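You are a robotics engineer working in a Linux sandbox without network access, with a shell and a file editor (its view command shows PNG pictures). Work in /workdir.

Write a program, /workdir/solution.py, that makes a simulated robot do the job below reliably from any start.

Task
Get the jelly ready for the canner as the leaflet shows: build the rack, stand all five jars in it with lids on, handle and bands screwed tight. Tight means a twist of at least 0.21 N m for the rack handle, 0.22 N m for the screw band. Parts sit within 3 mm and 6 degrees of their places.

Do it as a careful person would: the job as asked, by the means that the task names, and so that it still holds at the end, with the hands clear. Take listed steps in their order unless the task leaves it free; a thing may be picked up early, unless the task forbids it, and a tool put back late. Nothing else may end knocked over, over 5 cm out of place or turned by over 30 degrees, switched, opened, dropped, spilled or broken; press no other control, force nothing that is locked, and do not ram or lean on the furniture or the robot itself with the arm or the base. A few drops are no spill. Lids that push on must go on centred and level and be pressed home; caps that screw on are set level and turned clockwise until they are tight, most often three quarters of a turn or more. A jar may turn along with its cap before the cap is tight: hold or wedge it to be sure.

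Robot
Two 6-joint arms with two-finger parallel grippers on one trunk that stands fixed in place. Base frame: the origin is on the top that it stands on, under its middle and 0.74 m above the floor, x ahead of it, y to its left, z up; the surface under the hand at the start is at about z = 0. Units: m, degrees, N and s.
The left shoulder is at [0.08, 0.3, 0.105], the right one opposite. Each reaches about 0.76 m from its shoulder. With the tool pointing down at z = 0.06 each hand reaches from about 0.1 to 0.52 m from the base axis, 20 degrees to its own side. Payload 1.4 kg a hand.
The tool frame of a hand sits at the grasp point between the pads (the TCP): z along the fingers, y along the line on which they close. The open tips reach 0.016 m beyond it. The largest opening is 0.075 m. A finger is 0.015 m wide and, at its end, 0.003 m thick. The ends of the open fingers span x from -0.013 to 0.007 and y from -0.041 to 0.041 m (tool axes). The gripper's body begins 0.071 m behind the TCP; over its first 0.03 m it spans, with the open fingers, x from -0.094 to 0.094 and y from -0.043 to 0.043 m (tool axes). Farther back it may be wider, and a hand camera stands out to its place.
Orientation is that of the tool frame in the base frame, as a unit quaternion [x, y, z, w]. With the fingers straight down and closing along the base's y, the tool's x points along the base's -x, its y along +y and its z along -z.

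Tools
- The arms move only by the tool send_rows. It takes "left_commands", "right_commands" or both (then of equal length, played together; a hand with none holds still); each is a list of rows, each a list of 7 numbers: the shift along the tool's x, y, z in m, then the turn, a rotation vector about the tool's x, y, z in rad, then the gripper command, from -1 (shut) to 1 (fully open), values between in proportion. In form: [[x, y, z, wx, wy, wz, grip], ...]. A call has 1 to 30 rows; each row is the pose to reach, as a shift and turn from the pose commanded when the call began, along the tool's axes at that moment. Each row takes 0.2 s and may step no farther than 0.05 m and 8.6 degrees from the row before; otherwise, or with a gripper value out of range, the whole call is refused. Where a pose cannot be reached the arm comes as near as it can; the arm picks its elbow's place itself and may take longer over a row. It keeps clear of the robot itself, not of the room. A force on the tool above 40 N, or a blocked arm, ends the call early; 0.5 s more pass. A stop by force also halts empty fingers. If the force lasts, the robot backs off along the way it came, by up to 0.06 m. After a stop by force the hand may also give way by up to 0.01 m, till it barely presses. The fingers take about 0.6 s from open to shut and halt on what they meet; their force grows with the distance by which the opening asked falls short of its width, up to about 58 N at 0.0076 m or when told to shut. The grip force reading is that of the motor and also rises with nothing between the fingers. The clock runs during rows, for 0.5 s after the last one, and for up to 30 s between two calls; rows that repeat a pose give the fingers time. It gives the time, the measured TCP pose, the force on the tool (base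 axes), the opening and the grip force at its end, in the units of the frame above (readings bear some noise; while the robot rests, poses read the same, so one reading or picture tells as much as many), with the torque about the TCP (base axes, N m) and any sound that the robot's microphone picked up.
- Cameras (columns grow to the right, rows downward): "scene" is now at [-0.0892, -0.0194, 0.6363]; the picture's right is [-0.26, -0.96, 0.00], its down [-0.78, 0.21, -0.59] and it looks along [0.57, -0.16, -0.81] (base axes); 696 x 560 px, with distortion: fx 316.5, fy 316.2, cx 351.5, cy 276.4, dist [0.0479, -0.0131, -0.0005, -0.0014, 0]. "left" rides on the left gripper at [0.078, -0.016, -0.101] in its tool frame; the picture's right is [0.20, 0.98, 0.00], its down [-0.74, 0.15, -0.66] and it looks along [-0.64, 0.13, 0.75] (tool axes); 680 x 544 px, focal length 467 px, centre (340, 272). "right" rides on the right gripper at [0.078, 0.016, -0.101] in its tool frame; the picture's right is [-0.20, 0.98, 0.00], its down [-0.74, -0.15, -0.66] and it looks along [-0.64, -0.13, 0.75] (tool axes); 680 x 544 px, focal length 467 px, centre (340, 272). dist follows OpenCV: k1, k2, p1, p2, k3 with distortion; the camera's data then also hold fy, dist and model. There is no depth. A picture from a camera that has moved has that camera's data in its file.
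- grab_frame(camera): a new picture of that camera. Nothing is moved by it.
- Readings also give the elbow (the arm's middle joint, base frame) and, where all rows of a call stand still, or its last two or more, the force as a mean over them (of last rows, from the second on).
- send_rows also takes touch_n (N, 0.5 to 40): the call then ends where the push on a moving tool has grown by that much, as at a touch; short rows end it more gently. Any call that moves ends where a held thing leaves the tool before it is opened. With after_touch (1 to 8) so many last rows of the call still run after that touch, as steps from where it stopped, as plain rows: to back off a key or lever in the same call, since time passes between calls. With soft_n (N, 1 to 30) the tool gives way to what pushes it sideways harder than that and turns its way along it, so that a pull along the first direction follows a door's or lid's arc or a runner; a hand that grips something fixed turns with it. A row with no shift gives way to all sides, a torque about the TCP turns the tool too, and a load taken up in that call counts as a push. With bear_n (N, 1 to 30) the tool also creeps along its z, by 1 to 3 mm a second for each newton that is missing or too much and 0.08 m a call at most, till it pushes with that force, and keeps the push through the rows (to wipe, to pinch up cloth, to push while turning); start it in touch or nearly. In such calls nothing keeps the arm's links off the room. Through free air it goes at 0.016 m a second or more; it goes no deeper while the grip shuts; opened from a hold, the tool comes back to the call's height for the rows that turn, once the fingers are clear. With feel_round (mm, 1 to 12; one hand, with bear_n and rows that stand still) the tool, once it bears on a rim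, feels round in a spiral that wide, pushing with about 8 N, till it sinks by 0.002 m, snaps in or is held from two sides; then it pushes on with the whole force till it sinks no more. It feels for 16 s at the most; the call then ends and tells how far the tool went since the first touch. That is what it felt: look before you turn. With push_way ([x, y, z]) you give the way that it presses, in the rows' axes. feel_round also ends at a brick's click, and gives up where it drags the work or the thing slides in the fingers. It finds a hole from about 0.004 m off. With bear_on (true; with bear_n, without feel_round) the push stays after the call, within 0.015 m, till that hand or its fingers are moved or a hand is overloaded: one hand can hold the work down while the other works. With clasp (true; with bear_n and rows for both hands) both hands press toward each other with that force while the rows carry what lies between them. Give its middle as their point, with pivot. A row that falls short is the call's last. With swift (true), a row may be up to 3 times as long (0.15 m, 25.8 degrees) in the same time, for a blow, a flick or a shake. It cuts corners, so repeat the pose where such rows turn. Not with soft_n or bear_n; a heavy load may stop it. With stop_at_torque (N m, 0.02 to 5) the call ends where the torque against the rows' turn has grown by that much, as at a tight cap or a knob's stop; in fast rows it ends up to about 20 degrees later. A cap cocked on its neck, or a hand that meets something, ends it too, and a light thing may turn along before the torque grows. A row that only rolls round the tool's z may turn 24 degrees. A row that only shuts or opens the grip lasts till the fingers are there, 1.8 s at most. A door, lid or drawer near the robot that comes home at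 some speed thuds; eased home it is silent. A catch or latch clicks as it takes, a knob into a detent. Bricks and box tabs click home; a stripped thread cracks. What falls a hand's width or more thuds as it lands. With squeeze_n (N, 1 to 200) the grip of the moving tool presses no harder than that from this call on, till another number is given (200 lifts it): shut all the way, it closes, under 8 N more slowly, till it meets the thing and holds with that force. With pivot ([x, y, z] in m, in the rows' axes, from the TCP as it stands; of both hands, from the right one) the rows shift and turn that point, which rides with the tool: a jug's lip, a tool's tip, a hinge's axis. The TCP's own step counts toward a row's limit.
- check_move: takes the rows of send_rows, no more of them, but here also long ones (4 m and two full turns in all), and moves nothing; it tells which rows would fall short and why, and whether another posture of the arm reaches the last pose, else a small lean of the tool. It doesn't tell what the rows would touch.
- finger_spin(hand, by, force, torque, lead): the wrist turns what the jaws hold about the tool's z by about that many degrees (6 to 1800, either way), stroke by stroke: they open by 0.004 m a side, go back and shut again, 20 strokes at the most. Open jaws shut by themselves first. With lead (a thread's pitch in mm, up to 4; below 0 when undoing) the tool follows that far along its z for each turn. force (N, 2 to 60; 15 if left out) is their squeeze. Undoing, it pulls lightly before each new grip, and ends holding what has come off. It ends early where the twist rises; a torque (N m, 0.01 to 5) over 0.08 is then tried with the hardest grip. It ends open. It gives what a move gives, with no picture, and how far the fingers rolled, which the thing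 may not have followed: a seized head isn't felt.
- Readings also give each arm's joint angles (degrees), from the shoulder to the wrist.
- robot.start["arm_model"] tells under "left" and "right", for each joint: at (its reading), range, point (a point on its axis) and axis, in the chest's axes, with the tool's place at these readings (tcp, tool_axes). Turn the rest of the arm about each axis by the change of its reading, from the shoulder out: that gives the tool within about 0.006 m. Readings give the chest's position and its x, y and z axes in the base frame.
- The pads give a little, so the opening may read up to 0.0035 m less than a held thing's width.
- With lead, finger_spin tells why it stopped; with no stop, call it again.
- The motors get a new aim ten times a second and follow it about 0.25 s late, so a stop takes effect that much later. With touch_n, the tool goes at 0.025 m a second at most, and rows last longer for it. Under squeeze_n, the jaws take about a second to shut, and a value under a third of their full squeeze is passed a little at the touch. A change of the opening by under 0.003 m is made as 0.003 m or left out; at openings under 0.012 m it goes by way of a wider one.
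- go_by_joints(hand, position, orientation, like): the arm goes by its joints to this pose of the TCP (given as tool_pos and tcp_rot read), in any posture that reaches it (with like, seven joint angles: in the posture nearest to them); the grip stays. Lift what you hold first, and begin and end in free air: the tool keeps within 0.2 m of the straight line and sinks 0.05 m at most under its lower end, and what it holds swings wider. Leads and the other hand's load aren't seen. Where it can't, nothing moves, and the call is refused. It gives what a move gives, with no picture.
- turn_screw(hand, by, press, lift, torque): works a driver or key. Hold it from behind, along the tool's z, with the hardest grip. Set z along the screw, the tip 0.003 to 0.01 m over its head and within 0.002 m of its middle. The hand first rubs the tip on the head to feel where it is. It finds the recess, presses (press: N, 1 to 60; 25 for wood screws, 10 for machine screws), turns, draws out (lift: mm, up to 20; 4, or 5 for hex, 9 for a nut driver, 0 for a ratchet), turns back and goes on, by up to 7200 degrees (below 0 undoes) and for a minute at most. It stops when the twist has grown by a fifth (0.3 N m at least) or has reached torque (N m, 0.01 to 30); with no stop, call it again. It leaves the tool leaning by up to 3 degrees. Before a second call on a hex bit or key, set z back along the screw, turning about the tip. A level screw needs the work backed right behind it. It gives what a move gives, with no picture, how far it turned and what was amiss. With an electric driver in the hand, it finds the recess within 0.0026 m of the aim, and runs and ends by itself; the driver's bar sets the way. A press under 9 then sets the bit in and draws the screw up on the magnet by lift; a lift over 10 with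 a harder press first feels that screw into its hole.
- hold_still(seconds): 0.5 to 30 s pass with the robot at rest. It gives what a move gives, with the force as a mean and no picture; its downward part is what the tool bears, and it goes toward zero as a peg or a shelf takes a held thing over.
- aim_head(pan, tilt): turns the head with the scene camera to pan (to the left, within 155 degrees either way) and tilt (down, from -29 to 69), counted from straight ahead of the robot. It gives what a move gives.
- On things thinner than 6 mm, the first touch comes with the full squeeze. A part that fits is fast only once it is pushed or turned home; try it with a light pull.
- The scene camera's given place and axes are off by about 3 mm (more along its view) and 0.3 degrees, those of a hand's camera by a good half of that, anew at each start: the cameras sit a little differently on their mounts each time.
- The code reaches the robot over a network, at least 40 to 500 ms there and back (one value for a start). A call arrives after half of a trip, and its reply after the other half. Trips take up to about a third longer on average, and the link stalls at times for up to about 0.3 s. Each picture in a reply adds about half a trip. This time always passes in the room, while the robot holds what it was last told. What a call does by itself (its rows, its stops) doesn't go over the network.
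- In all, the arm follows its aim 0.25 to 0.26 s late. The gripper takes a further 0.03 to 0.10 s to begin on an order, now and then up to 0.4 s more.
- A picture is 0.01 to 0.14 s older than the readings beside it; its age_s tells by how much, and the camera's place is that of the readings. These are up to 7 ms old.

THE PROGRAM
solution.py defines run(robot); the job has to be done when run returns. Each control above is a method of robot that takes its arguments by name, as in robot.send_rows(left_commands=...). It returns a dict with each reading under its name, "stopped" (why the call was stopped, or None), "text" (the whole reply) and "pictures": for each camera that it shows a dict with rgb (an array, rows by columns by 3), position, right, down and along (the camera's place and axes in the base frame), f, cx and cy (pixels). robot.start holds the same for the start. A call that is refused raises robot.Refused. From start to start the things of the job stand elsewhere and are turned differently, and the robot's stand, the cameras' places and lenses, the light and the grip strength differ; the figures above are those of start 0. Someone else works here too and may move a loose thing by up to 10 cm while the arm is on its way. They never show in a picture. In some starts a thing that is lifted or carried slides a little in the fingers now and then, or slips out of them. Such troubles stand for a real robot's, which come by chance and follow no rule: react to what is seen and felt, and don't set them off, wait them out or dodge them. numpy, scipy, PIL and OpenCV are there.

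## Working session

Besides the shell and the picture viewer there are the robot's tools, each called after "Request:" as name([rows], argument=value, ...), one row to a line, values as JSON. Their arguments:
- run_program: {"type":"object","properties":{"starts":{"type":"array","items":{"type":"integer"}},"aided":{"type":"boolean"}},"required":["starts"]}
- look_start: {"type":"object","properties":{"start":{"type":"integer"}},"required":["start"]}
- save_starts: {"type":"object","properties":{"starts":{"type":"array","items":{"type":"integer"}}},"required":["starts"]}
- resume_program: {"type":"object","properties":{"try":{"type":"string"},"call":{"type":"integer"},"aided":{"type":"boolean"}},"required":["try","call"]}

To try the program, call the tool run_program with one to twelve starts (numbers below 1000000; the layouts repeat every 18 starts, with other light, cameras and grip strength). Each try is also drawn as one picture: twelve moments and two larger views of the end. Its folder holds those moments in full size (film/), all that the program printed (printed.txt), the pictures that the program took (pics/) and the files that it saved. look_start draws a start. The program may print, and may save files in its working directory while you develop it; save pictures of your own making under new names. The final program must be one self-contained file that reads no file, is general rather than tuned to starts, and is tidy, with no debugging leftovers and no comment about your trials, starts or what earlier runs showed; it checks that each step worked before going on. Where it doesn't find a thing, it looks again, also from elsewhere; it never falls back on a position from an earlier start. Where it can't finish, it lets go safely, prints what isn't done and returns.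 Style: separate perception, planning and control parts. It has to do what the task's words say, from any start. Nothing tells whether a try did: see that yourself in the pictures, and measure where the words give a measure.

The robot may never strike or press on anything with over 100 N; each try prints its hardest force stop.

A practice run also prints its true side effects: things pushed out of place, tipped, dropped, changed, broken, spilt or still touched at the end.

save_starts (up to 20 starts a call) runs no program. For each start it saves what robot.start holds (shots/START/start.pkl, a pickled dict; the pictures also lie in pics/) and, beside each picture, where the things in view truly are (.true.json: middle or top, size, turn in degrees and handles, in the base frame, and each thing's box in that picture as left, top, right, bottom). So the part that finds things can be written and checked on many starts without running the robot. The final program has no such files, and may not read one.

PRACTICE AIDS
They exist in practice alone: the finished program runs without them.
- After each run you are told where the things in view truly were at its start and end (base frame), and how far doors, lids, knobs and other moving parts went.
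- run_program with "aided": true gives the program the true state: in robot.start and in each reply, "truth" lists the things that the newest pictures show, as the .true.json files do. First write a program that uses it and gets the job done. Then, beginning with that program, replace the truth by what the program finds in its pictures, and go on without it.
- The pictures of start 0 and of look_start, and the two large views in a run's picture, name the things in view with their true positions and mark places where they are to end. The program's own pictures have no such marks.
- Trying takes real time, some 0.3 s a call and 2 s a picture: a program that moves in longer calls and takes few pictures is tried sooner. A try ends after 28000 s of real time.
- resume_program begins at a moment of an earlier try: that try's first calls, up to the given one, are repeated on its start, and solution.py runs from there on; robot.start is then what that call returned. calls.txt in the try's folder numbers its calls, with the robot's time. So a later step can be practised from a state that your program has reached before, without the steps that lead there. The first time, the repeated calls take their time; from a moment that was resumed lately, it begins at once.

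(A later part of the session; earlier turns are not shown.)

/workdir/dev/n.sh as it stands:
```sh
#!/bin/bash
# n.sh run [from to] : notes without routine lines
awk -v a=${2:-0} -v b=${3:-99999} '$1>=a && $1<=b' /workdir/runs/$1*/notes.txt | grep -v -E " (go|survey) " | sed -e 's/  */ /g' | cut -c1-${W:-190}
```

```bash
cd /workdir; W=150 dev/n.sh 039_start32 510 1000 | head -70;  W=150 dev/n.sh 039_start32 1414 1630 | cut -c1-170
```

```text
 526 #286 p58 locate jar fit=0.64 (396,162,8.6 t0) moved=(-1.1 3.5 0.6|0.5 0.1 0.0) T[jel +1,+3 z8 y-90 t0]
 528 #288 p59 locate jar fit=0.69 (398,161,8.2 t0) moved=(1.1 -0.6 -0.4|0.3 -0.1 0.0) T[jel -0,+4 z8 y-90 t0]
 531 #290 p59 shut width=42.40 miss=(-0.1 0.6 0.9|0.2 0.1 -0.1) moved=(-0.2 0.6 0.3|0.3 -0.1 -0.2)
 536 #292 p59 stopped stopped in row 8 (left hand): the held thing left the tool; the commanded pose is now the measured one force=[1.80 -1.60 0.90] t
 538 #294 p59 SETBACK the left arm was stopped: stopped in row 8 (left hand): the held thing left the tool; the commanded pose is now the measured one
 548 #298 p60 HOP jar left grip0 lean40 from (491,161,8.0 t0) to 1 (391,-74,6.0 t0) cost 2.2 q[-17 15 17 -72 2 2]
 559 #301 p61 locate jar fit=0.63 (490,164,8.4 t0) moved=(-1.0 3.1 0.4|0.2 -0.1 0.0) T[jel -1,+3 z8 y-60 t0]
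 562 #303 p62 locate jar fit=0.61 (490,164,8.1 t0) moved=(0.2 -0.4 -0.2|0.3 0.3 0.0) T[jel -1,+4 z8 y-60 t0]
 569 #306 p62 shut width=42.40 miss=(-0.5 1.6 -1.1|0.0 0.1 0.3) moved=(1.8 -1.4 2.4|-0.0 -0.5 -0.3)
 577 #310 p63 in hand jar fit=0.60 moved=(0.5 0.9 0.4|-0.5 1.1 0.4)
 577 #310 p63 in hand jar fit=0.60 moved=(0.3 0.9 0.6|-0.4 1.0 0.4)
 577 #310 p63 rack fit=0.52 moved=(1.4 2.1 -0.2|0.2 0.0 0.1)
 577 #310 p63 aim miss=(0.8 0.0 -0.0|-0.9 0.8 -0.1)
 580 #311 p63 trim n=1 miss=[-0.39 -0.37]
 583 #312 p63 lowered sunk=9.89 off=[0.29 0.67] T[jel +4,+4 z25 y-152 t2]
 586 #314 p63 slid above=-0.70
 589 #318 p64 rack fit=0.54 moved=(0.7 0.5 -1.1|0.3 0.2 -0.2)
 589 #318 p64 racked fit=0.64 moved=(0.2 -0.0 0.1|-0.2 -0.2 -0.0)
 589 #318 p64 SEATED jar place=1 off=(0.2 0.1 0.1|-0.1 -0.3 -0.0) T[jel +4,+3 z6 y-152 t0] T[pla -39,-48 z0 y176 t0]
 589 #319 p65 SETBACK no jar is within reach install:2347 < attempt:2498
 638 #340 p74 HOP jar right grip0 lean40 from (382,162,8.0 t0) to 4 (344,-187,6.0 t0) cost 2.0 q[ 54 39 -19 -60 -4 -4]
 659 #346 p75 locate jar fit=0.44 (369,171,32.9 t91) moved=(-13.0 9.1 24.9|28.8 85.9 2.2) T[jel -7,-6 z-1 y-105 t90]
 659 #346 p75 SETBACK the jar lies otherwise than it seemed to take:2013 < install:2351 < attempt:2498
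 682 #354 p77 plate n=21 moved=(-0.1 -1.2 0.3|0.1 -0.1 1.0)
 682 #355 p78 SETBACK no jar is within reach install:2347 < attempt:2498
 728 #376 p87 SETBACK no jar is within reach install:2347 < attempt:2498
 749 #383 p89 plate n=20 moved=(-0.2 0.4 0.2|0.0 -0.0 0.0)
 837 #421 p106 HOP jar left grip0 lean20 from (547,265,0.0 t0) to None (175,-79,0.0 t0) cost 3.6 q[ -3 43 -31 -28 12 35]
 856 #425 p107 locate jar fit=0.35 (535,249,-0.4 t0) moved=(-11.9 -16.3 -0.4|0.2 -0.4 0.0) T[jel -8,+4 z-1 y93 t15]
 856 #425 p107 SETBACK the jar is not where it was take:2010 < install:2351 < attempt:2498
 948 #464 p124 HOP jar left grip0 lean30 from (542,263,0.0 t0) to None (235,-229,0.0 t0) cost 4.2 q[ -9 38 -22 -33 -25 -56]
 968 #469 p125 locate jar fit=0.38 (520,241,26.6 t91) moved=(-22.6 -22.2 26.6|-78.5 46.7 -1.1) T[jel -10,-14 z-1 y93 t15]
 968 #469 p125 SETBACK the jar is not where it was take:2010 < install:2351 < attempt:2498
 989 #476 p127 plate n=21 moved=(-0.1 -0.2 0.5|0.1 0.1 -0.0)
 989 #477 p128 HOP lid right grip0 lean10 from (321,71,19.0 t0) to 1 (392,-72,68.0 t0) cost 0.1 q[ 55 44 -25 -28 1 5]
 996 #480 p129 locate lid fit=0.87 (322,76,21.1 t1) moved=(0.6 4.9 2.1|0.5 -0.4 -0.0) T[lid +0,+1 z17 y-90 t0]
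 998 #482 p130 locate lid fit=0.87 (321,76,21.4 t1) moved=(-0.5 0.2 0.3|0.6 -0.2 -0.0) T[lid +1,+1 z17 y-90 t0]
 1414 #729 p176 racked fit=0.67 moved=(-0.4 0.0 0.1|0.3 -0.0 -0.0)
 1414 #729 p176 RUN DOWN top=64.48 now=61.06 strokes=5
 1416 #730 p176 LIFT right lean=10 q=[34.2 29.2 -11.6 -27.5 1.2 6.7] (200,-60,80.0 t50)
 1419 #732 p177 locate sealed jar fit=0.70 (390,-73,8.6 t1) moved=(-0.1 0.8 2.6|0.3 -0.9 0.0) T[jel +5,+5 z6 y154 t0]
 1423 #734 p177 shut width=48.90 miss=(-0.2 1.0 1.5|0.2 0.1 0.1) moved=(0.3 0.4 -1.1|0.0 -0.1 -0.1)
 1433 #739 p178 in hand sealed jar fit=0.75 moved=(-0.3 -0.2 1.0|-0.1 -1.0 0.0)
 1446 #743 p179 carried fit=0.35 moved=(3.0 1.9 3.6|-0.1 -0.0 0.0)
 1448 #745 p180 carried fit=0.42 moved=(0.7 0.9 -1.0|-0.1 0.1 0.1)
 1452 #747 p180 shut width=51.50 miss=(-0.7 -0.2 -1.6|0.3 0.2 -0.0) moved=(1.1 -0.9 -0.3|-0.1 -0.1 0.1)
 1453 #748 p180 wring deg=3.00 felt=[0.10 0.03] idle=[-0.00 -0.03] force=[1.6 -0.6 -0.7 -0.1 2.8 -0.9] w=[48.9 51.5] T[ban +19,-35 z89 y115 t50] T[jel
 1454 #749 p180 wring deg=6.00 felt=[0.07 0.02] idle=[-0.00 -0.03] force=[1.20 1.50 0.50 -0.50 0.90 -0.70] w=[48.9 51.5] T[ban +19,-36 z90 y111 t50] T
 1454 #750 p180 wring deg=9.00 felt=[0.21 0.02] idle=[-0.00 -0.03] force=[-4.0 -1.7 -2.4 -1.3 3.0 -0.4] w=[48.9 51.5] T[ban +19,-35 z88 y106 t50] T[je
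 1456 #751 p180 wring deg=12.00 felt=[0.11 0.01] idle=[-0.00 -0.03] force=[4.1 0.9 -1.3 -0.7 1.4 -0.2] w=[48.9 51.5] T[ban +19,-35 z87 y102 t50] T[jel
 1456 #752 p180 wring deg=15.00 felt=[0.18 0.02] idle=[-0.00 -0.03] force=[0.50 0.70 0.20 0.50 1.60 -0.10] w=[48.9 51.5] T[ban +19,-35 z87 y99 t50] T[
 1457 #753 p180 wring deg=18.00 felt=[0.18 0.00] idle=[-0.00 -0.03] force=[-1.30 0.60 0.30 -0.60 1.10 0.80] w=[48.9 51.5] T[ban +19,-35 z85 y93 t50] T
 1458 #754 p180 wring deg=21.00 felt=[0.11 0.02] idle=[-0.00 -0.03] force=[2.4 1.5 -0.7 -0.2 2.3 -0.3] w=[48.9 51.5] T[ban +19,-35 z85 y89 t50] T[jel 
 1459 #755 p180 wring deg=24.00 felt=[0.21 0.00] idle=[-0.00 -0.03] force=[-0.6 -0.8 -3.0 0.3 1.2 -0.8] w=[48.9 51.5] T[ban +19,-35 z84 y85 t50] T[jel
 1460 #756 p180 wring deg=27.00 felt=[0.16 0.03] idle=[-0.00 -0.03] force=[1.60 0.50 0.80 -0.30 1.30 -0.10] w=[48.9 51.5] T[ban +19,-35 z84 y81 t50] T
 1461 #757 p180 wring deg=30.00 felt=[0.23 0.02] idle=[-0.00 -0.03] force=[-2.3 0.9 -2.3 -1.3 2.1 0.3] w=[48.9 51.5] T[ban +19,-35 z83 y77 t50] T[jel 
 1462 #758 p180 wring deg=33.00 felt=[0.17 0.03] idle=[-0.00 -0.03] force=[-1.1 1.6 -2.4 0.1 1.0 0.4] w=[48.9 51.5] T[ban +19,-35 z82 y73 t50] T[jel +
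 1469 #763 p180 wring deg=3.00 felt=[0.16 0.04] idle=[-0.05 -0.03] force=[-3.3 1.1 0.6 0.1 0.5 0.3] w=[48.9 51.5] T[ban +18,-31 z82 y75 t48] T[jel +3,
 1470 #764 p180 wring deg=6.00 felt=[0.11 0.02] idle=[-0.05 -0.03] force=[-0.70 0.30 0.50 -0.10 1.30 1.20] w=[48.9 51.5] T[ban +18,-31 z82 y71 t48] T[
 1471 #765 p180 wring deg=9.00 felt=[0.20 0.02] idle=[-0.05 -0.03] force=[-1.40 0.80 0.40 -0.80 0.90 0.60] w=[48.9 51.5] T[ban +18,-31 z81 y68 t48] T[
 1472 #766 p180 wring deg=12.00 felt=[0.20 0.02] idle=[-0.05 -0.03] force=[0.30 0.80 1.40 0.50 0.90 -0.70] w=[48.9 51.5] T[ban +18,-31 z81 y65 t48] T[
 1473 #767 p180 wring deg=15.00 felt=[0.16 0.00] idle=[-0.05 -0.03] force=[-0.70 1.00 0.40 -1.10 0.00 0.90] w=[48.9 51.5] T[ban +18,-31 z80 y62 t49] T
 1474 #768 p180 wring deg=18.00 felt=[0.26 0.05] idle=[-0.05 -0.03] force=[-3.2 1.0 0.4 0.1 1.2 -0.5] w=[48.9 51.5] T[ban +18,-31 z80 y59 t49] T[jel +
 1475 #769 p180 wring deg=21.00 felt=[0.23 0.00] idle=[-0.05 -0.03] force=[1.30 1.50 1.10 -0.10 1.30 -0.20] w=[48.9 51.5] T[ban +18,-31 z80 y56 t49] T
 1476 #770 p180 wring deg=24.00 felt=[0.19 0.00] idle=[-0.05 -0.03] force=[-1.50 0.90 1.00 -0.50 0.60 -0.50] w=[48.9 51.5] T[ban +18,-31 z80 y54 t49] 
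 1476 #771 p180 wring deg=27.00 felt=[0.35 0.09] idle=[-0.05 -0.03] force=[-3.3 -0.6 0.0 -0.3 1.5 -0.4] w=[48.9 51.5] T[ban +18,-31 z80 y52 t49] T[jel
 1477 #772 p180 wring deg=30.00 felt=[0.48 0.11] idle=[-0.05 -0.03] force=[-2.7 -0.8 -0.2 0.4 1.4 0.0] w=[48.9 51.5] T[ban +18,-31 z80 y50 t49] T[jel 
 1478 #773 p180 wring deg=33.00 felt=[0.62 0.31] idle=[-0.05 -0.03] force=[0.90 -0.30 -0.80 0.50 0.40 -0.30] w=[48.9 51.5] T[ban +18,-31 z80 y48 t49] 
 1485 #778 p180 wring deg=3.00 felt=[0.09 0.04] idle=[0.13 -0.14] force=[-0.70 -0.60 0.70 0.40 2.00 -0.30] w=[48.6 51.2] T[ban +12,-29 z82 y49 t47] T[
 1486 #779 p180 wring deg=6.00 felt=[0.02 0.10] idle=[0.13 -0.14] force=[-0.80 -0.70 0.10 -0.50 0.80 -0.30] w=[48.4 51.2] T[ban +12,-29 z82 y49 t47] T
 1488 #780 p180 stopped stopped in row 1 (right hand): the held thing left the tool; the commanded pose is now the measured one force=[-0.30 -0.20 0.6
 1489 #782 p180 SETBACK the right arm was stopped: stopped in row 1 (right hand): the held thing left the tool; the commanded pose is now the measured
 1516 #790 p181 HOP sealed jar right grip0 lean-52 from (243,-114,25.9 t90) to None (280,-334,8.0 t0) cost 6.1 q[ 60 -42 68 -62 18 39]
 1530 #793 p182 locate sealed jar fit=0.57 (196,-93,26.0 t91) moved=(-46.3 21.4 0.1|0.5 -0.7 98.5) T[jel +4,+3 z-11 y-155 t90]
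 1530 #793 p182 SETBACK the sealed jar lies otherwise than it seemed to take:2013 < install:2351 < attempt:2498
 1544 #797 p183 HOP sealed jar right grip0 lean-60 from (196,-93,26.0 t91) to None (280,-334,8.0 t0) cost 14.9 q[ 31 -41 70 -62 -29 -86]
 1558 #800 p184 locate sealed jar fit=0.56 (195,-94,24.5 t88) moved=(-1.4 -0.6 -1.5|-2.6 -1.3 -2.1) T[jel +6,+4 z-11 y-155 t90]
 1562 #802 p185 locate sealed jar fit=0.55 (195,-92,24.4 t88) moved=(-0.1 1.4 -0.1|-0.3 -0.2 -0.6) T[jel +7,+3 z-11 y-155 t90]
 1568 #804 p185 shut width=49.10 miss=(-1.1 -1.5 -0.5|-0.4 0.6 0.1) moved=(1.1 0.8 0.3|-0.0 -0.6 -0.4)
 1574 #806 p185 stopped stopped in row 11 (right hand): the held thing left the tool; the commanded pose is now the measured one force=[0.20 0.90 0.20
 1576 #808 p185 SETBACK the right arm was stopped: stopped in row 11 (right hand): the held thing left the tool; the commanded pose is now the measure
 1595 #815 p187 plate n=19 moved=(1.9 -2.3 0.5|0.1 -0.0 -0.2)
 1595 #816 p188 HOP sealed jar right grip0 lean-0 from (190,-156,0.0 t0) to 1 (393,-72,6.0 t0) cost 1.1 q[ 48 -6 33 -27 0 -2]
 1598 #818 p189 locate sealed jar fit=0.50 (198,-174,27.6 t92) moved=(7.4 -17.9 27.6|-90.8 13.3 2.5) T[jel +3,-17 z-11 y175 t90]
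 1598 #818 p189 SETBACK the sealed jar lies otherwise than it seemed to take:2013 < install:2351 < attempt:2498
 1611 #822 p190 HOP sealed jar left grip0 lean-52 from (198,-174,27.6 t92) to None (250,71,8.0 t0) cost 7.9 q[-69 15 27 -81 10 27]
 1625 #826 p191 locate sealed jar fit=0.45 (201,-130,29.9 t91) moved=(3.2 44.6 2.3|-17.4 0.0 -168.2) T[jel +2,+3 z-11 y175 t90]
 1625 #826 p191 SETBACK the sealed jar lies otherwise than it seemed to take:2013 < install:2351 < attempt:2498
```

```bash
cd /workdir; ls dev dev/src; wc -l dev/src/*; cat dev/src/00_head* dev/src/10_kin* dev/src/20_view*
```

```text
dev:
a2.py
a3.py
a4.py
ana.py
build.sh
cal1.py
cal2.py
cal3.py
cal4.py
cal5.py
cal6.py
cal7.py
cal8.py
common.py
crop.py
dry.py
e1.py
e2.py
e3.py
e4.py
e5.py
e6.py
exp_base.py
fing.py
fitkin.py
geo.py
kin.py
lib.py
lint.py
mock.py
mont.py
n.sh
nr.py
scenes.py
spy.py
src
src_037
src_039
sv1.py
t1.py
t10.py
t10_.py
t11.py
t11_.py
t12.py
t12_.py
t13.py
t13_.py
t14.py
t14_.py
t15.py
t15_.py
t16.py
t16_.py
t2.py
t2_.py
t3.py
t3_.py
t4.py
t4_.py
t5.py
t5_.py
t6.py
t6_.py
t7.py
t7_.py
t8.py
t8_.py
t9.py
t9_.py
tb.py
tc.py
watch.py
x1.py

dev/src:
00_head.py
10_kin.py
20_view.py
21_fit.py
22_hand.py
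23_parts.py
24_survey.py
25_world.py
26_close.py
30_room.py
31_plan.py
40_arm.py
41_hand.py
50_job.py
    16 dev/src/00_head.py
   159 dev/src/10_kin.py
   185 dev/src/20_view.py
   211 dev/src/21_fit.py
    38 dev/src/22_hand.py
   143 dev/src/23_parts.py
   105 dev/src/24_survey.py
   213 dev/src/25_world.py
   161 dev/src/26_close.py
   185 dev/src/30_room.py
   272 dev/src/31_plan.py
   239 dev/src/40_arm.py
   284 dev/src/41_hand.py
   337 dev/src/50_job.py
  2548 total
import copy
import itertools
from collections import Counter
from contextlib import contextmanager, suppress
from dataclasses import dataclass, replace
from functools import cache
from operator import itemgetter

import cv2
import numpy as np
from scipy.optimize import least_squares
from scipy.spatial import cKDTree
from scipy.spatial.transform import Rotation

first, second = itemgetter(0), itemgetter(1)

# ---------------------------------------------------------------------------
# Geometry and the arms' kinematics
# ---------------------------------------------------------------------------

UP = np.array([0.0, 0.0, 1.0])
SIDES = ('left', 'right')
BASES = {'left': np.array([0.06, 0.3, 0.0]), 'right': np.array([0.06, -0.3, 0.0])}
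TOOL_DOWN = np.diag([-1.0, 1.0, -1.0])
JOINT_AXES = np.array([[0, 0, 1], [0, 1, 0], [0, 1, 0], [0, 1, 0], [-1, 0, 0], [0, 0, -1]], float)
JOINT_POINTS = np.array([[0, 0, 0], [0.02, 0, 0.105], [0.02, 0, 0.369],
                         [0.265, 0, 0.429], [0.265, 0, 0.355], [0.265, 0, 0.355]])
FULL_OPENING = 0.075
HOME_TCP = np.array([0.221, 0, 0.1887])
WRIST_CENTRE = np.array([-0.044, 0, -0.1663])    # in tool axes
JOINT_LOW = np.radians([-148, -88, -55, -178, -88, -118])
JOINT_HIGH = np.radians([148, 118, 85, -2, 88, 118])
LINK_MASSES = ((1, 1.47, (0.02, 0, 0.24)), (2, 1.0, (0.14, 0, 0.42)), (3, 0.47, (0.29, 0, 0.39)),
               (4, 0.4, (0.265, 0, 0.34)), (5, 0.75, (0.255, 0, 0.28)))


def opposite(side):
    return SIDES[side == 'left']


def unit(v):
    return np.asarray(v, float) / np.linalg.norm(v)


def distance(a, b):
    """The distance between two points as seen from above."""
    return np.hypot(a[0] - b[0], a[1] - b[1])


def bearing(v):
    return np.arctan2(v[1], v[0])


def heading(angle):
    return np.array([np.cos(angle), np.sin(angle), 0.0])


def rot(vector):
    return cv2.Rodrigues(np.asarray(vector, float))[0]


def rotvec(matrix):
    return Rotation.from_matrix(matrix).as_rotvec()


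def pose(turn=None, place=(0, 0, 0)):
    matrix = np.eye(4)
    if turn is not None:
        matrix[:3, :3] = turn
    matrix[:3, 3] = place
    return matrix


def inverse(frame):
    return pose(frame[:3, :3].T, -frame[:3, :3].T @ frame[:3, 3])


def apply(frame, points):
    return np.asarray(points, float) @ frame[:3, :3].T + frame[:3, 3]


def shifted(frame, shift):
    return pose(frame[:3, :3], frame[:3, 3] + shift)


def nudge(six):
    return pose(rot(six[3:6]), six[:3])


def gap(a, b):
    """Shift and turn, in base axes, that take frame a to frame b."""
    return np.r_[b[:3, 3] - a[:3, 3], rotvec(b[:3, :3] @ a[:3, :3].T)]


def blend(a, b, part):
    step = gap(a, b) * part
    return pose(rot(step[3:]) @ a[:3, :3], a[:3, 3] + step[:3])


def nearest_rotation(columns):
    u, _, v = np.linalg.svd(np.column_stack(columns))
    return u @ v


def link_frames(side, q):
    frame, frames = pose(place=BASES[side]), []
    for axis, point, angle in zip(JOINT_AXES, JOINT_POINTS, q):
        turn = rot(axis * angle)
        frame = frame @ pose(turn, point - turn @ point)
        frames.append(frame)
    return frames


def forward(side, q):
    return link_frames(side, q)[-1] @ pose(TOOL_DOWN, HOME_TCP)


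def joint_lines(frames):
    axes = np.array([f[:3, :3] @ axis for f, axis in zip(frames, JOINT_AXES)])
    points = np.array([apply(f, point) for f, point in zip(frames, JOINT_POINTS)])
    return axes, points


def jacobian(side, q):
    frames = link_frames(side, q)
    axes, points = joint_lines(frames)
    return np.vstack([np.cross(axes, apply(frames[-1], HOME_TCP) - points).T, axes.T])


def gravity_torques(q):
    frames = link_frames('left', q)
    axes, points = joint_lines(frames)
    torques = np.zeros(6)
    for link, mass, centre in LINK_MASSES:
        arm = apply(frames[link], centre) - points
        torques[:link + 1] += 9.81 * mass * (axes[:, 1] * arm[:, 0] - axes[:, 0] * arm[:, 1])[:link + 1]
    return torques


def solve_joints(side, tool):
    """The joint angles that give this tool pose, or None beyond the arm's length."""
    wrist = apply(tool, WRIST_CENTRE) - BASES[side]
    swing = bearing(wrist)
    m = rot((0, 0, -swing)) @ tool[:3, :3] @ TOOL_DOWN
    pitch = np.arctan2(m[0, 2], m[2, 2])
    out = np.hypot(wrist[0], wrist[1]) + 0.074 * np.sin(pitch) - 0.02
    high = wrist[2] + 0.074 * np.cos(pitch) - 0.105
    upper, fore = 0.264, np.hypot(0.245, 0.06)
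    cosine = (out ** 2 + high ** 2 - upper ** 2 - fore ** 2) / (2 * upper * fore)
    if abs(cosine) > 1:
        return None
    bend = np.arccos(cosine)
    shoulder = np.arctan2(out, high) - np.arctan2(fore * np.sin(bend), upper + fore * cosine)
    elbow = bend - np.arctan2(0.245, 0.06)
    return np.array([swing, shoulder, elbow, pitch - shoulder - elbow,
                     np.arcsin(np.clip(m[1, 2], -1, 1)), -np.arctan2(m[1, 0], m[1, 1])])


def shoulder_lever(side, q, point):
    """How far a point sinks for each radian that the shoulder turns."""
    return (point - BASES[side]) @ heading(q[0]) - JOINT_POINTS[1, 0]


def tool_pose(place, yaw, lean=0.0):
    """Fingers down with the camera looking along yaw, then tipped that way by lean."""
    return pose(rot((0, 0, yaw)) @ rot((0, -lean, 0)) @ TOOL_DOWN, place)


def camera_mount(side):
    s = 1 if side == 'right' else -1
    turn = nearest_rotation([(-0.203 * s, 0.9792, 0), (-0.7385, -0.1535 * s, -0.6567),
                             (-0.643, -0.133 * s, 0.7542)])
    return pose(turn, (0.0778, 0.0161 * s, -0.1013))


# ---------------------------------------------------------------------------
# Perception: pictures and the rack plate
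# ---------------------------------------------------------------------------

PLATE_RADIUS, PLATE_TOP = 0.104, 0.006
PLATE_HOLES = np.array([radius * heading(2 * np.pi * k / count)
                        for radius, count in ((0.028, 10), (0.048, 15), (0.068, 20), (0.088, 25))
                        for k in range(count)])


class View:
    """An undistorted picture with its camera's pose and the part of it that the robot hides."""

    def __init__(self, picture, frame=None):
        self.rgb = np.ascontiguousarray(picture['rgb'])
        self.focal = picture['f']
        self.centre = np.array([picture['cx'], picture['cy']]) - 0.5
        self.matrix = np.array([[self.focal, 0, self.centre[0]], [0, self.focal, self.centre[1]], [0, 0, 1]])
        self.hidden = np.zeros(self.rgb.shape[:2], np.uint8)
        if 'dist' in picture:
            lens = self.matrix.copy()
            lens[1, 1] = picture['fy']
            self.rgb, shown = (cv2.undistort(image, lens, np.array(picture['dist'], float), None, self.matrix)
                               for image in (self.rgb, 255 - self.hidden))
            self.hidden = cv2.dilate((shown < 255).view(np.uint8), np.ones((5, 5)))
        self.told = pose(nearest_rotation([picture[k] for k in ('right', 'down', 'along')]), picture['position'])
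        self.frame = self.told if frame is None else frame
        self.tensor = None

    @property
    def eye(self):
        return self.frame[:3, 3]

    def slopes(self):
        """The colour structure tensor (xx, xy, yy) of the picture's log tones."""
        if self.tensor is None:
            tone = np.log(cv2.GaussianBlur(self.rgb.astype(np.float32), (0, 0), 0.7) + 30)
            du, dv = (cv2.Sobel(tone, cv2.CV_32F, *order) / 4 for order in ((1, 0), (0, 1)))
            self.tensor = np.dstack([(du * du).sum(2), (du * dv).sum(2), (dv * dv).sum(2)])
        return self.tensor

    def project(self, points):
        local = (np.asarray(points, float) - self.eye) @ self.frame[:3, :3]
        return local[..., :2] / np.maximum(local[..., 2:], 1e-3) * self.focal + self.centre

    def rays(self, pixels):
        flat = (np.asarray(pixels, float) - self.centre) / self.focal
        return np.concatenate([flat, np.ones(flat.shape[:-1] + (1,))], -1) @ self.frame[:3, :3].T

    def on_level(self, pixels, height):
        rays = self.rays(pixels)
        return self.eye + rays * (height - self.eye[2]) / np.minimum(rays[..., 2:], -1e-3)

    def shows(self, pixels, border=3):
        rows, columns = self.hidden.shape
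        u, v = pixels[..., 0], pixels[..., 1]
        inside = (u > border) & (v > border) & (u < columns - 1 - border) & (v < rows - 1 - border)
        return inside & (self.hidden[np.where(inside, v, 0).astype(int), np.where(inside, u, 0).astype(int)] == 0)

    def hide(self, corners, spare=3):
        """Masks the outline of a convex body."""
        ahead = corners[(corners - self.eye) @ self.frame[:3, 2] > 0.004]
        if len(ahead) > 2:
            hull = cv2.convexHull(np.clip(self.project(ahead), -9000, 9000).round().astype(np.int32))
            cv2.fillConvexPoly(self.hidden, hull, 1)
            cv2.polylines(self.hidden, [hull], True, 1, 2 * spare + 1)


def sample(image, pixels):
    grid = np.asarray(pixels, np.float32).reshape(-1, pixels.shape[-2], 2)
    values = cv2.remap(image, grid, None, cv2.INTER_LINEAR, borderMode=cv2.BORDER_REPLICATE)
    return values.reshape(pixels.shape[:-1] + image.shape[2:])


def dark_spots(view):
    """Centres of small dark grey ellipses, in pixels."""
    grey = cv2.GaussianBlur(view.rgb.astype(np.float32).mean(2), (0, 0), 0.8)
    ground = cv2.morphologyEx(grey, cv2.MORPH_CLOSE, cv2.getStructuringElement(cv2.MORPH_ELLIPSE, (31, 31)))
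    count, labels, boxes, centres = cv2.connectedComponentsWithStats((grey < 0.8 * ground).astype(np.uint8))
    spots = []
    for label in range(1, count):
        left, top, wide, high, area = boxes[label]
        if not 14 < area < 700:
            continue
        patch = labels[top:top + high, left:left + wide] == label
        thin, long = np.linalg.eigvalsh(np.cov(np.nonzero(patch)))
        colour = view.rgb[top:top + high, left:left + wide][patch].mean(0)
        if long < 8 * thin and area > 3.8 * np.pi * np.sqrt(thin * long) and np.ptp(colour) < 0.3 * colour.max():
            spots.append(centres[label])
    spots = np.reshape(spots, (-1, 2))
    return spots[view.shows(spots, 8)]


def grow_hole_match(seen, placed, seed):
    """Extends a match of two holes to all seen ones. Returns which fit, and their holes."""
    holes = cKDTree(PLATE_HOLES[:, :2])
    for reach in (0.04, 0.06, 0.09, 0.3, 0.3):
        miss, index = holes.query(placed)
        use = (miss < 0.004) & (np.linalg.norm(seen - seen[seed], axis=1) < reach)
        if use.sum() < 6:
            return np.zeros(len(seen), bool), index
        if reach < 0.05:
            spread = np.c_[seen, np.ones(len(seen))]
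            placed = spread @ np.linalg.lstsq(spread[use], PLATE_HOLES[index[use], :2], rcond=None)[0]
        elif (mapping := cv2.findHomography(seen[use], PLATE_HOLES[index[use], :2])[0]) is not None:
            placed = cv2.perspectiveTransform(seen[None], mapping)[0]
    miss, index = holes.query(placed)
    return miss < 0.0008, index


def match_holes(seen):
    """Pairs spots, given on the plate's level, with the hole pattern."""
    near, holes = cKDTree(seen), cKDTree(PLATE_HOLES[:, :2])
    spots, pattern = seen @ (1, 1j), PLATE_HOLES[:, :2] @ (1, 1j)
    one_fifth = np.flatnonzero((np.angle(pattern) + 0.01) % (2 * np.pi) < 0.4 * np.pi)
    best = np.zeros(len(seen), bool), None
    for a in np.argsort(near.query(seen, 7)[0].sum(1))[:4]:
        b = near.query(seen[a], 2)[1][1]
        for i in one_fifth:
            for j in holes.query(PLATE_HOLES[i, :2], 7)[1][1:]:
                scale = (pattern[j] - pattern[i]) / (spots[b] - spots[a])
                if 0.75 < abs(scale) < 1.3:
                    placed = (spots - spots[a]) * scale + pattern[i]
                    match = grow_hole_match(seen, np.c_[placed.real, placed.imag], a)
                    best = max(best, match, key=lambda m: m[0].sum())
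        if best[0].sum() > 0.8 * len(seen):
            break
    return best


def sight_plate(view, middle):
    """The plate's pose in the camera's frame and the number of holes seen, or None."""
    spots = dark_spots(view)
    seen = view.on_level(spots, PLATE_TOP)[:, :2]
    near = np.linalg.norm(seen - middle[:2], axis=1) < 0.15
    if near.sum() < 16:
        return None
    fits, index = match_holes(seen[near])
    if fits.sum() < max(16, 0.55 * near.sum()):
        return None
    holes, spots = PLATE_HOLES[index[fits]], spots[near][fits]
    _, turn, place = cv2.solvePnP(holes, spots, view.matrix, None, flags=cv2.SOLVEPNP_IPPE)
    turn, place = cv2.solvePnPRefineLM(holes, spots, view.matrix, None, turn, place)
    return pose(rot(turn.ravel()), place.ravel()), int(fits.sum())


def plate_pose(values):
    return pose(rot((0, 0, values[2])), (values[0], values[1], PLATE_TOP))


def fifths(a, b):
    """The turn, by whole fifths, that brings one pose of the plate nearest to another. Its holes repeat so."""
    return pose(rot(UP * 0.4 * np.pi * np.round(bearing((inverse(a) @ b)[:3, 0]) / (0.4 * np.pi))))


def calibrate(sightings, mounts, middle):
    """Fits both arms' models and the plate's pose to sightings of the plate, whose middle the head has seen.

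    Returns the models, the plate's pose and each sighting's remaining error in m."""
    size = len(ArmModel.SPREAD)
    torques = [gravity_torques(s['read']) for s in sightings]

    def seen_plate(models, s, torque):
        model = models[s['side']]
        return forward(s['side'], model.true_joints(s['read'], s['ways'], torque)) @ model.mount @ s['plate']

    def unpack(x):
        models = {side: ArmModel(side, mounts[side], x[k * size:(k + 1) * size]) for k, side in enumerate(SIDES)}
        return models, plate_pose(x[-3:])

    def errors(x):
        models, plate = unpack(x)
        seen = [seen_plate(models, sighting, torque) for sighting, torque in zip(sightings, torques)]
        return np.array([gap(plate @ fifths(plate, each), each) for each in seen])

    def residuals(x):
        return np.r_[(errors(x) / np.repeat([0.0004, 0.002], 3)).ravel(), x[:-3] / np.tile(ArmModel.SPREAD, 2),
                     (x[-3:-1] - middle[:2]) / 0.0008]

    rough = seen_plate({side: ArmModel(side, mounts[side]) for side in SIDES}, sightings[0], torques[0])
    start = np.r_[np.zeros(2 * size), rough[:2, 3], bearing(rough[:3, 0])]
    x = least_squares(residuals, start, x_scale=np.r_[np.tile(ArmModel.SPREAD, 2), 0.01, 0.01, 0.04], max_nfev=8).x
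    return *unpack(x), np.linalg.norm(errors(x)[:, :3], axis=1)
```

```bash
cd /workdir; cat dev/src/40_arm*; cat dev/cal8.py
```

```text
# ---------------------------------------------------------------------------
# Control: one arm
# ---------------------------------------------------------------------------

FRICTION = np.radians([0.3, 0.75, 0.5, 0.45, 0.52, 0.48])    # how far a moving joint trails its aim
FLEX = np.radians([0, 0.03, 0.02, 0.45, 0.4, 0])              # bend beyond the motor, per N m
BACKLASH = np.radians([0.18, 0.06, 0.04, 0.03, 0.1, 0.04])
STIFFNESS = np.array([80, 80, 80, 40, 10, 10.0])             # N m a radian


def eased(rows):
    """Shares of a way, one for each row, that slow down toward its end."""
    return np.sin(np.linspace(0, 0.45 * np.pi, int(1.4 * rows) + 3)[1:]) / np.sin(0.45 * np.pi)


class ArmModel:
    """What lies between an arm's readings and where its hand and camera truly are."""

    SPREAD = np.r_[np.full(6, 0.04), np.full(3, 0.0004), np.full(3, 0.003), (0.6, 1.5, 0.3, 0.6)]

    def __init__(self, side, mount, values=None):
        self.side = side
        self.values = np.zeros(len(self.SPREAD)) if values is None else values
        self.offset = self.values[:6]
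        self.mount = mount @ nudge(self.values[6:12])
        self.flex = FLEX * (1 + np.r_[0, self.values[12:16], 0])

    def true_joints(self, read, ways, torques=None):
        torques = gravity_torques(read) if torques is None else torques
        return read + self.offset + self.flex * torques - BACKLASH * ways

    def read_joints(self, true, ways=0):
        read = true - self.offset
        return read - self.flex * gravity_torques(read) + BACKLASH * ways

    def joints(self, tool, margin=0.02):
        """Joints for a true tool pose if the arm can get there, else None."""
        q = solve_joints(self.side, tool)
        if q is None:
            return None
        read = q - self.offset
        return q if np.all((read > JOINT_LOW + margin) & (read < JOINT_HIGH - margin)) else None


class Setback(Exception):
    """A step has not gone as planned."""


class Link:
    """The line to the robot. It passes each reply on to both arms."""

    def __init__(self, robot):
        self.robot, self.arms = robot, []

    def call(self, name, **arguments):
        """Uses one of the robot's controls. Returns why that ended early, if it did."""
        try:
            reply = getattr(self.robot, name)(**arguments)
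        except self.robot.Refused as refusal:
            raise Setback(f'refused: {refusal}') from refusal
        for arm in self.arms:
            arm.take_reading(reply)
        return reply.get('stopped')

    def picture(self, camera):
        return self.robot.grab_frame(camera=camera)['pictures'][camera]


class Arm:
    """Moves one arm in true coordinates, leading each soft joint by what it trails."""

    def __init__(self, link, side):
        self.link, self.side = link, side
        self.model = ArmModel(side, camera_mount(side))
        self.opening, self.load = FULL_OPENING, 0.0
        self.ways, self.bias, self.friction = np.zeros(6), np.zeros(6), FRICTION.copy()
        self.take_reading(link.robot.start)
        self.aim = self.read.copy()
        link.arms.append(self)

    def take_reading(self, reply):
        side = self.side
        angles = np.array(reply[side + '_joint angles'], float)[[0, 1, 3, 4, 5, 6]] - (0, 0, 90, 90, 90, 0)
        q = np.radians(angles) * ((-1, 1, 1, 1, -1, -1) if side == 'left' else 1)
        told = pose(Rotation.from_quat(reply[side + '_tcp_rot']).as_matrix(), reply[side + '_tool_pos'])
        weights = np.array([10, 10, 10, 1, 1, 1.0])
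        system = np.vstack([jacobian(side, q) * weights[:, None], np.eye(6)])
        self.read = q + np.linalg.lstsq(system, np.r_[gap(forward(side, q), told) * weights, np.zeros(6)],
                                        rcond=None)[0]
        self.width = reply[side + '_gripper_width']
        self.force = np.array(reply[side + '_wrist_force'])
        self.torque = np.array(reply[side + '_torque'])

    @property
    def q(self):
        return self.model.true_joints(self.read, self.ways)

    @property
    def tool(self):
        return forward(self.side, self.q)

    def send(self, aims, **options):
        """Plays a list of joint aims."""
        tools, grip = [forward(self.side, self.aim)], float(np.clip(2 * self.opening / FULL_OPENING - 1, -1, 1))
        for aim in aims:
            start, end = tools[-1], forward(self.side, np.clip(aim, JOINT_LOW, JOINT_HIGH))
            step = gap(start, end)
            parts = int(max(np.linalg.norm(step[:3]) / 0.049, np.linalg.norm(step[3:]) / 0.147)) + 1
            tools += [blend(start, end, (k + 1) / parts) for k in range(parts)]
        for k in range(0, len(tools) - 1, 30):
            steps = [inverse(tools[k]) @ tool for tool in tools[k + 1:k + 31]]
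            rows = [[*step[:3, 3].tolist(), *rotvec(step[:3, :3]).tolist(), grip] for step in steps]
            if stopped := self.link.call('send_rows', **{self.side + '_commands': rows}, **options):
                note('stopped', stopped, force=self.force, torque=self.torque, at=self.tool)  #dev
                for arm in self.link.arms:
                    arm.reset_aim()
                raise Setback(f'the {self.side} arm was stopped: {stopped}')
        self.aim = np.clip(aims[-1], JOINT_LOW, JOINT_HIGH)

    def reset_aim(self):
        """Makes the present pose the commanded one, which a stopped call leaves unknown for both arms."""
        self.aim = np.clip(self.read + self.bias, JOINT_LOW, JOINT_HIGH)
        tool = forward(self.side, self.aim)
        self.link.call('go_by_joints', hand=self.side, position=tool[:3, 3].tolist(),
                       orientation=Rotation.from_matrix(tool[:3, :3]).as_quat().tolist())

    def follow(self, path, push=None):
        """Runs through true joint positions, one a row, pressing with the force `push`."""
        last, ways, aims = self.q, self.ways.copy(), []
        moved = np.zeros(6)
        for q in path:
            moving = np.abs(q - last) > 0.002
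            moved = np.where(moving & (np.sign(q - last) != ways), 0, moved) + np.abs(q - last) * moving
            ways = np.where(moving, np.sign(q - last), ways)
            last = np.where(moving, q, last)
            aims.append(self.model.read_joints(q, ways) + self.sag(q, push) + self.friction * ways * (moved > 0))
        self.send(aims)
        self.ways = ways
        if push is None:
            surplus = (self.aim - self.read - self.sag(last) - self.friction * ways) * (moved > 0.03)
            self.bias += 0.25 * np.clip(surplus, -0.006, 0.006)
            self.friction += 0.1 * np.clip(surplus, -0.006, 0.006) * ways

    def sag(self, q, push=None):
        """How far the aim has to lie beyond q to bear the load and to press."""
        force = self.load * UP + (0 if push is None else push)
        return self.bias + jacobian(self.side, q)[:3].T @ force / STIFFNESS

    def pass_through(self, tools, push=None):
        """Runs through true tool poses, one a row."""
        path = [self.model.joints(tool, -0.03) for tool in tools]
        if any(q is None for q in path):
            raise Setback(f"a pose is out of the {self.side} arm's reach")
        self.follow(path, push)

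    def move(self, tool, step=0.02):
        """Goes straight to a true tool pose, easing into it."""
        start = self.tool
        way = gap(start, tool)
        rows = max(np.linalg.norm(way[:3]) / step, np.linalg.norm(way[3:]) / 0.14)
        self.pass_through([blend(start, tool, part) for part in eased(rows)])

    def drive(self, start, end, rows):
        """Runs straight from one joint position to another in about so many rows, easing into it."""
        self.follow(start + np.outer(eased(rows), end - start))

    def turn(self, frame, angle, start=None, push=None):
        """Turns the tool about the axis of a frame, from where it is or from the pose given."""
        start = self.tool if start is None else start
        angles = np.linspace(0, angle, int(abs(angle) / 0.13) + 2)[1:]
        self.pass_through([turned(start, frame, part) for part in angles], push)

    def press(self, force):
        """Presses down with this force where it is; with none, it takes the strain off what it touches."""
        self.follow([self.q] * 2, push=-force * UP)

    def open(self, width):
        self.opening = width
        self.send([self.aim])

    def shut(self, squeeze):
        self.opening = 0.0
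        self.send([self.aim], squeeze_n=squeeze)

    def landing(self, q, point, height):
        """These joints with the shoulder alone turned till a point of the tool is at that height."""
        q = q.copy()
        for _ in range(3):
            at = apply(forward(self.side, q), point)
            q[1] += (at[2] - height) / max(shoulder_lever(self.side, q, at), 0.08)
        return q

    def trim(self, point, goal, slack):
        """Makes small moves of the wrist till the shoulder alone would lower a point of the tool onto the goal.

        Friction lets a joint stop anywhere near its aim, but always in the same place if it comes from one side."""
        lead = np.zeros(6)
        for attempt in range(9):
            q = self.landing(self.q, point, goal[2])
            landed, tolerance = apply(forward(self.side, q), point), slack + 0.00005 * attempt
            miss = (goal - landed)[:2]
            if np.linalg.norm(miss) < tolerance:
                break
            axes, points = joint_lines(link_frames(self.side, q))
            levers = np.cross(axes, landed - points)[:, :2]
            for joints in ([5], [3, 5], [4, 5], [3, 4]):
                change = np.linalg.lstsq(levers[joints].T, miss, rcond=None)[0]
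                if np.linalg.norm(levers[joints].T @ change - miss) < 0.7 * tolerance and np.abs(change).max() < 0.035:
                    break
            wanted, end = self.read[joints] + change, self.read + self.sag(self.q)
            end[joints] += change + 0.8 * self.friction[joints] + lead[joints]
            back = end.copy()
            back[joints] -= np.radians(2.2)
            self.send([back, back, (back + end) / 2, end])
            self.ways[joints] = 1
            lead[joints] += (wanted - self.read[joints]) / (attempt + 1.5)
        note('trim', n=attempt, miss=miss * 1e3)  #dev

    def lower(self, point, height, **options):
        """Slowly lowers a point of the tool toward a height, by the shoulder alone. Returns how low it has got.

        The joints are so soft that a centimetre too far presses with a few newtons only."""
        q = self.q
        end = self.read + self.sag(q) + self.landing(q, point, height) - q + self.friction * (0, 1, 0, 0, 0, 0)
        rows = int(abs(apply(self.tool, point)[2] - height) / 0.002) + 2
        self.send(np.linspace(self.aim, end, rows)[1:], **options)
        self.ways[1] = 1
        return apply(self.tool, point)[2]

    def twist_about(self, frame):
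        """The torque on the hand about a frame's axis."""
        return (self.torque + np.cross(self.tool[:3, 3] - frame[:3, 3], self.force)) @ frame[:3, 2]

    def look(self):
        view = View(self.link.picture(self.side), self.tool @ self.model.mount)
        hide_hand(view, self.tool, self.width)
        return view


exec(open('/workdir/dev/cal3.py').read().split("if __name__")[0])
import pickle
def fit2(C,mounts,middle,homes,prior,hp,tilt0,tsp,osp):
    SP=np.r_[ArmModel.SPREAD,hp,hp,hp,tsp,tsp]; SP[:3]=osp; n=len(SP); T=[gravity_torques(s['read']) for s in C]
    def unpack(x):
        M={}
        for k,side in enumerate(SIDES):
            v=x[k*n:(k+1)*n]; m=ArmModel(side,mounts[side],v[:size])
            R=rot((v[-2],v[-1]+tilt0,0)); told=forward(side,homes[side])[:3,3]
            m.stand=pose(R,told+v[size:size+3]-R@forward(side,m.true_joints(homes[side],0))[:3,3]); M[side]=m
        return M,plate_pose(x[-3:])
    def res(x):
        M,plate=unpack(x); F=[see(M,s,t) for s,t in zip(C,T)]
        e=np.array([gap(plate@fifths(plate,f),f) for f in F])/np.repeat([0.0004,0.002],3)
        return np.r_[e.ravel(),x[:-3]/np.tile(SP,2),(x[-3:-1]-middle[:2])/prior]
    r=see(unpack(np.zeros(2*n+3))[0],C[0],T[0])
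    x=least_squares(res,np.r_[np.zeros(2*n),r[:2,3],bearing(r[:3,0])],x_scale=np.r_[np.tile(SP,2),.01,.01,.04],max_nfev=8)
    return *unpack(x.x),x.cost,x.x
def see(M,s,t=None):
    m=M[s['side']]; return m.stand@forward(s['side'],m.true_joints(s['read'],s['ways'],t))@m.mount@s['plate']
def ev2(M,L):
    return np.array([np.r_[(F[:2,3]-s['truth'][0][0][:2])*1e3,1e3*(F[2,3]-PLATE_TOP),np.degrees(F[:2,2])] for s in L if s['truth'] for F in [see(M,s)]])
q0=np.radians([0,25,-14.5,-10.3,0,0])
if __name__=='__main__':
  for r in sys.argv[1:]:
    C,L,mounts=get(r); middle=C[0]['rack'][:3,3]; true=np.array(C[-1]['truth'][0][0])
    print('==',r,'head err',((middle-true)[:2]*1e3).round(1))
    for name,a in (('notilt',(.003,.003,0,1e-4,.01)),('tilt',(.003,.003,-.016,.005,.01)),('tiltfree',(.003,.003,0,.02,.01))):
        M,plate,c,x=fit2(C,mounts,middle,{s:q0 for s in SIDES},*a); E=ev2(M,L)
        print('%8s %3.0f'%(name,c),'plate',((plate[:2,3]-true[:2])*1e3).round(1),'mean',E.mean(0).round(1),'sd',E.std(0).round(1),'maxz',np.abs(E[:,2]).max().round(1),(x[[19,20,40,41]]*1e3).round(),flush=True)
```

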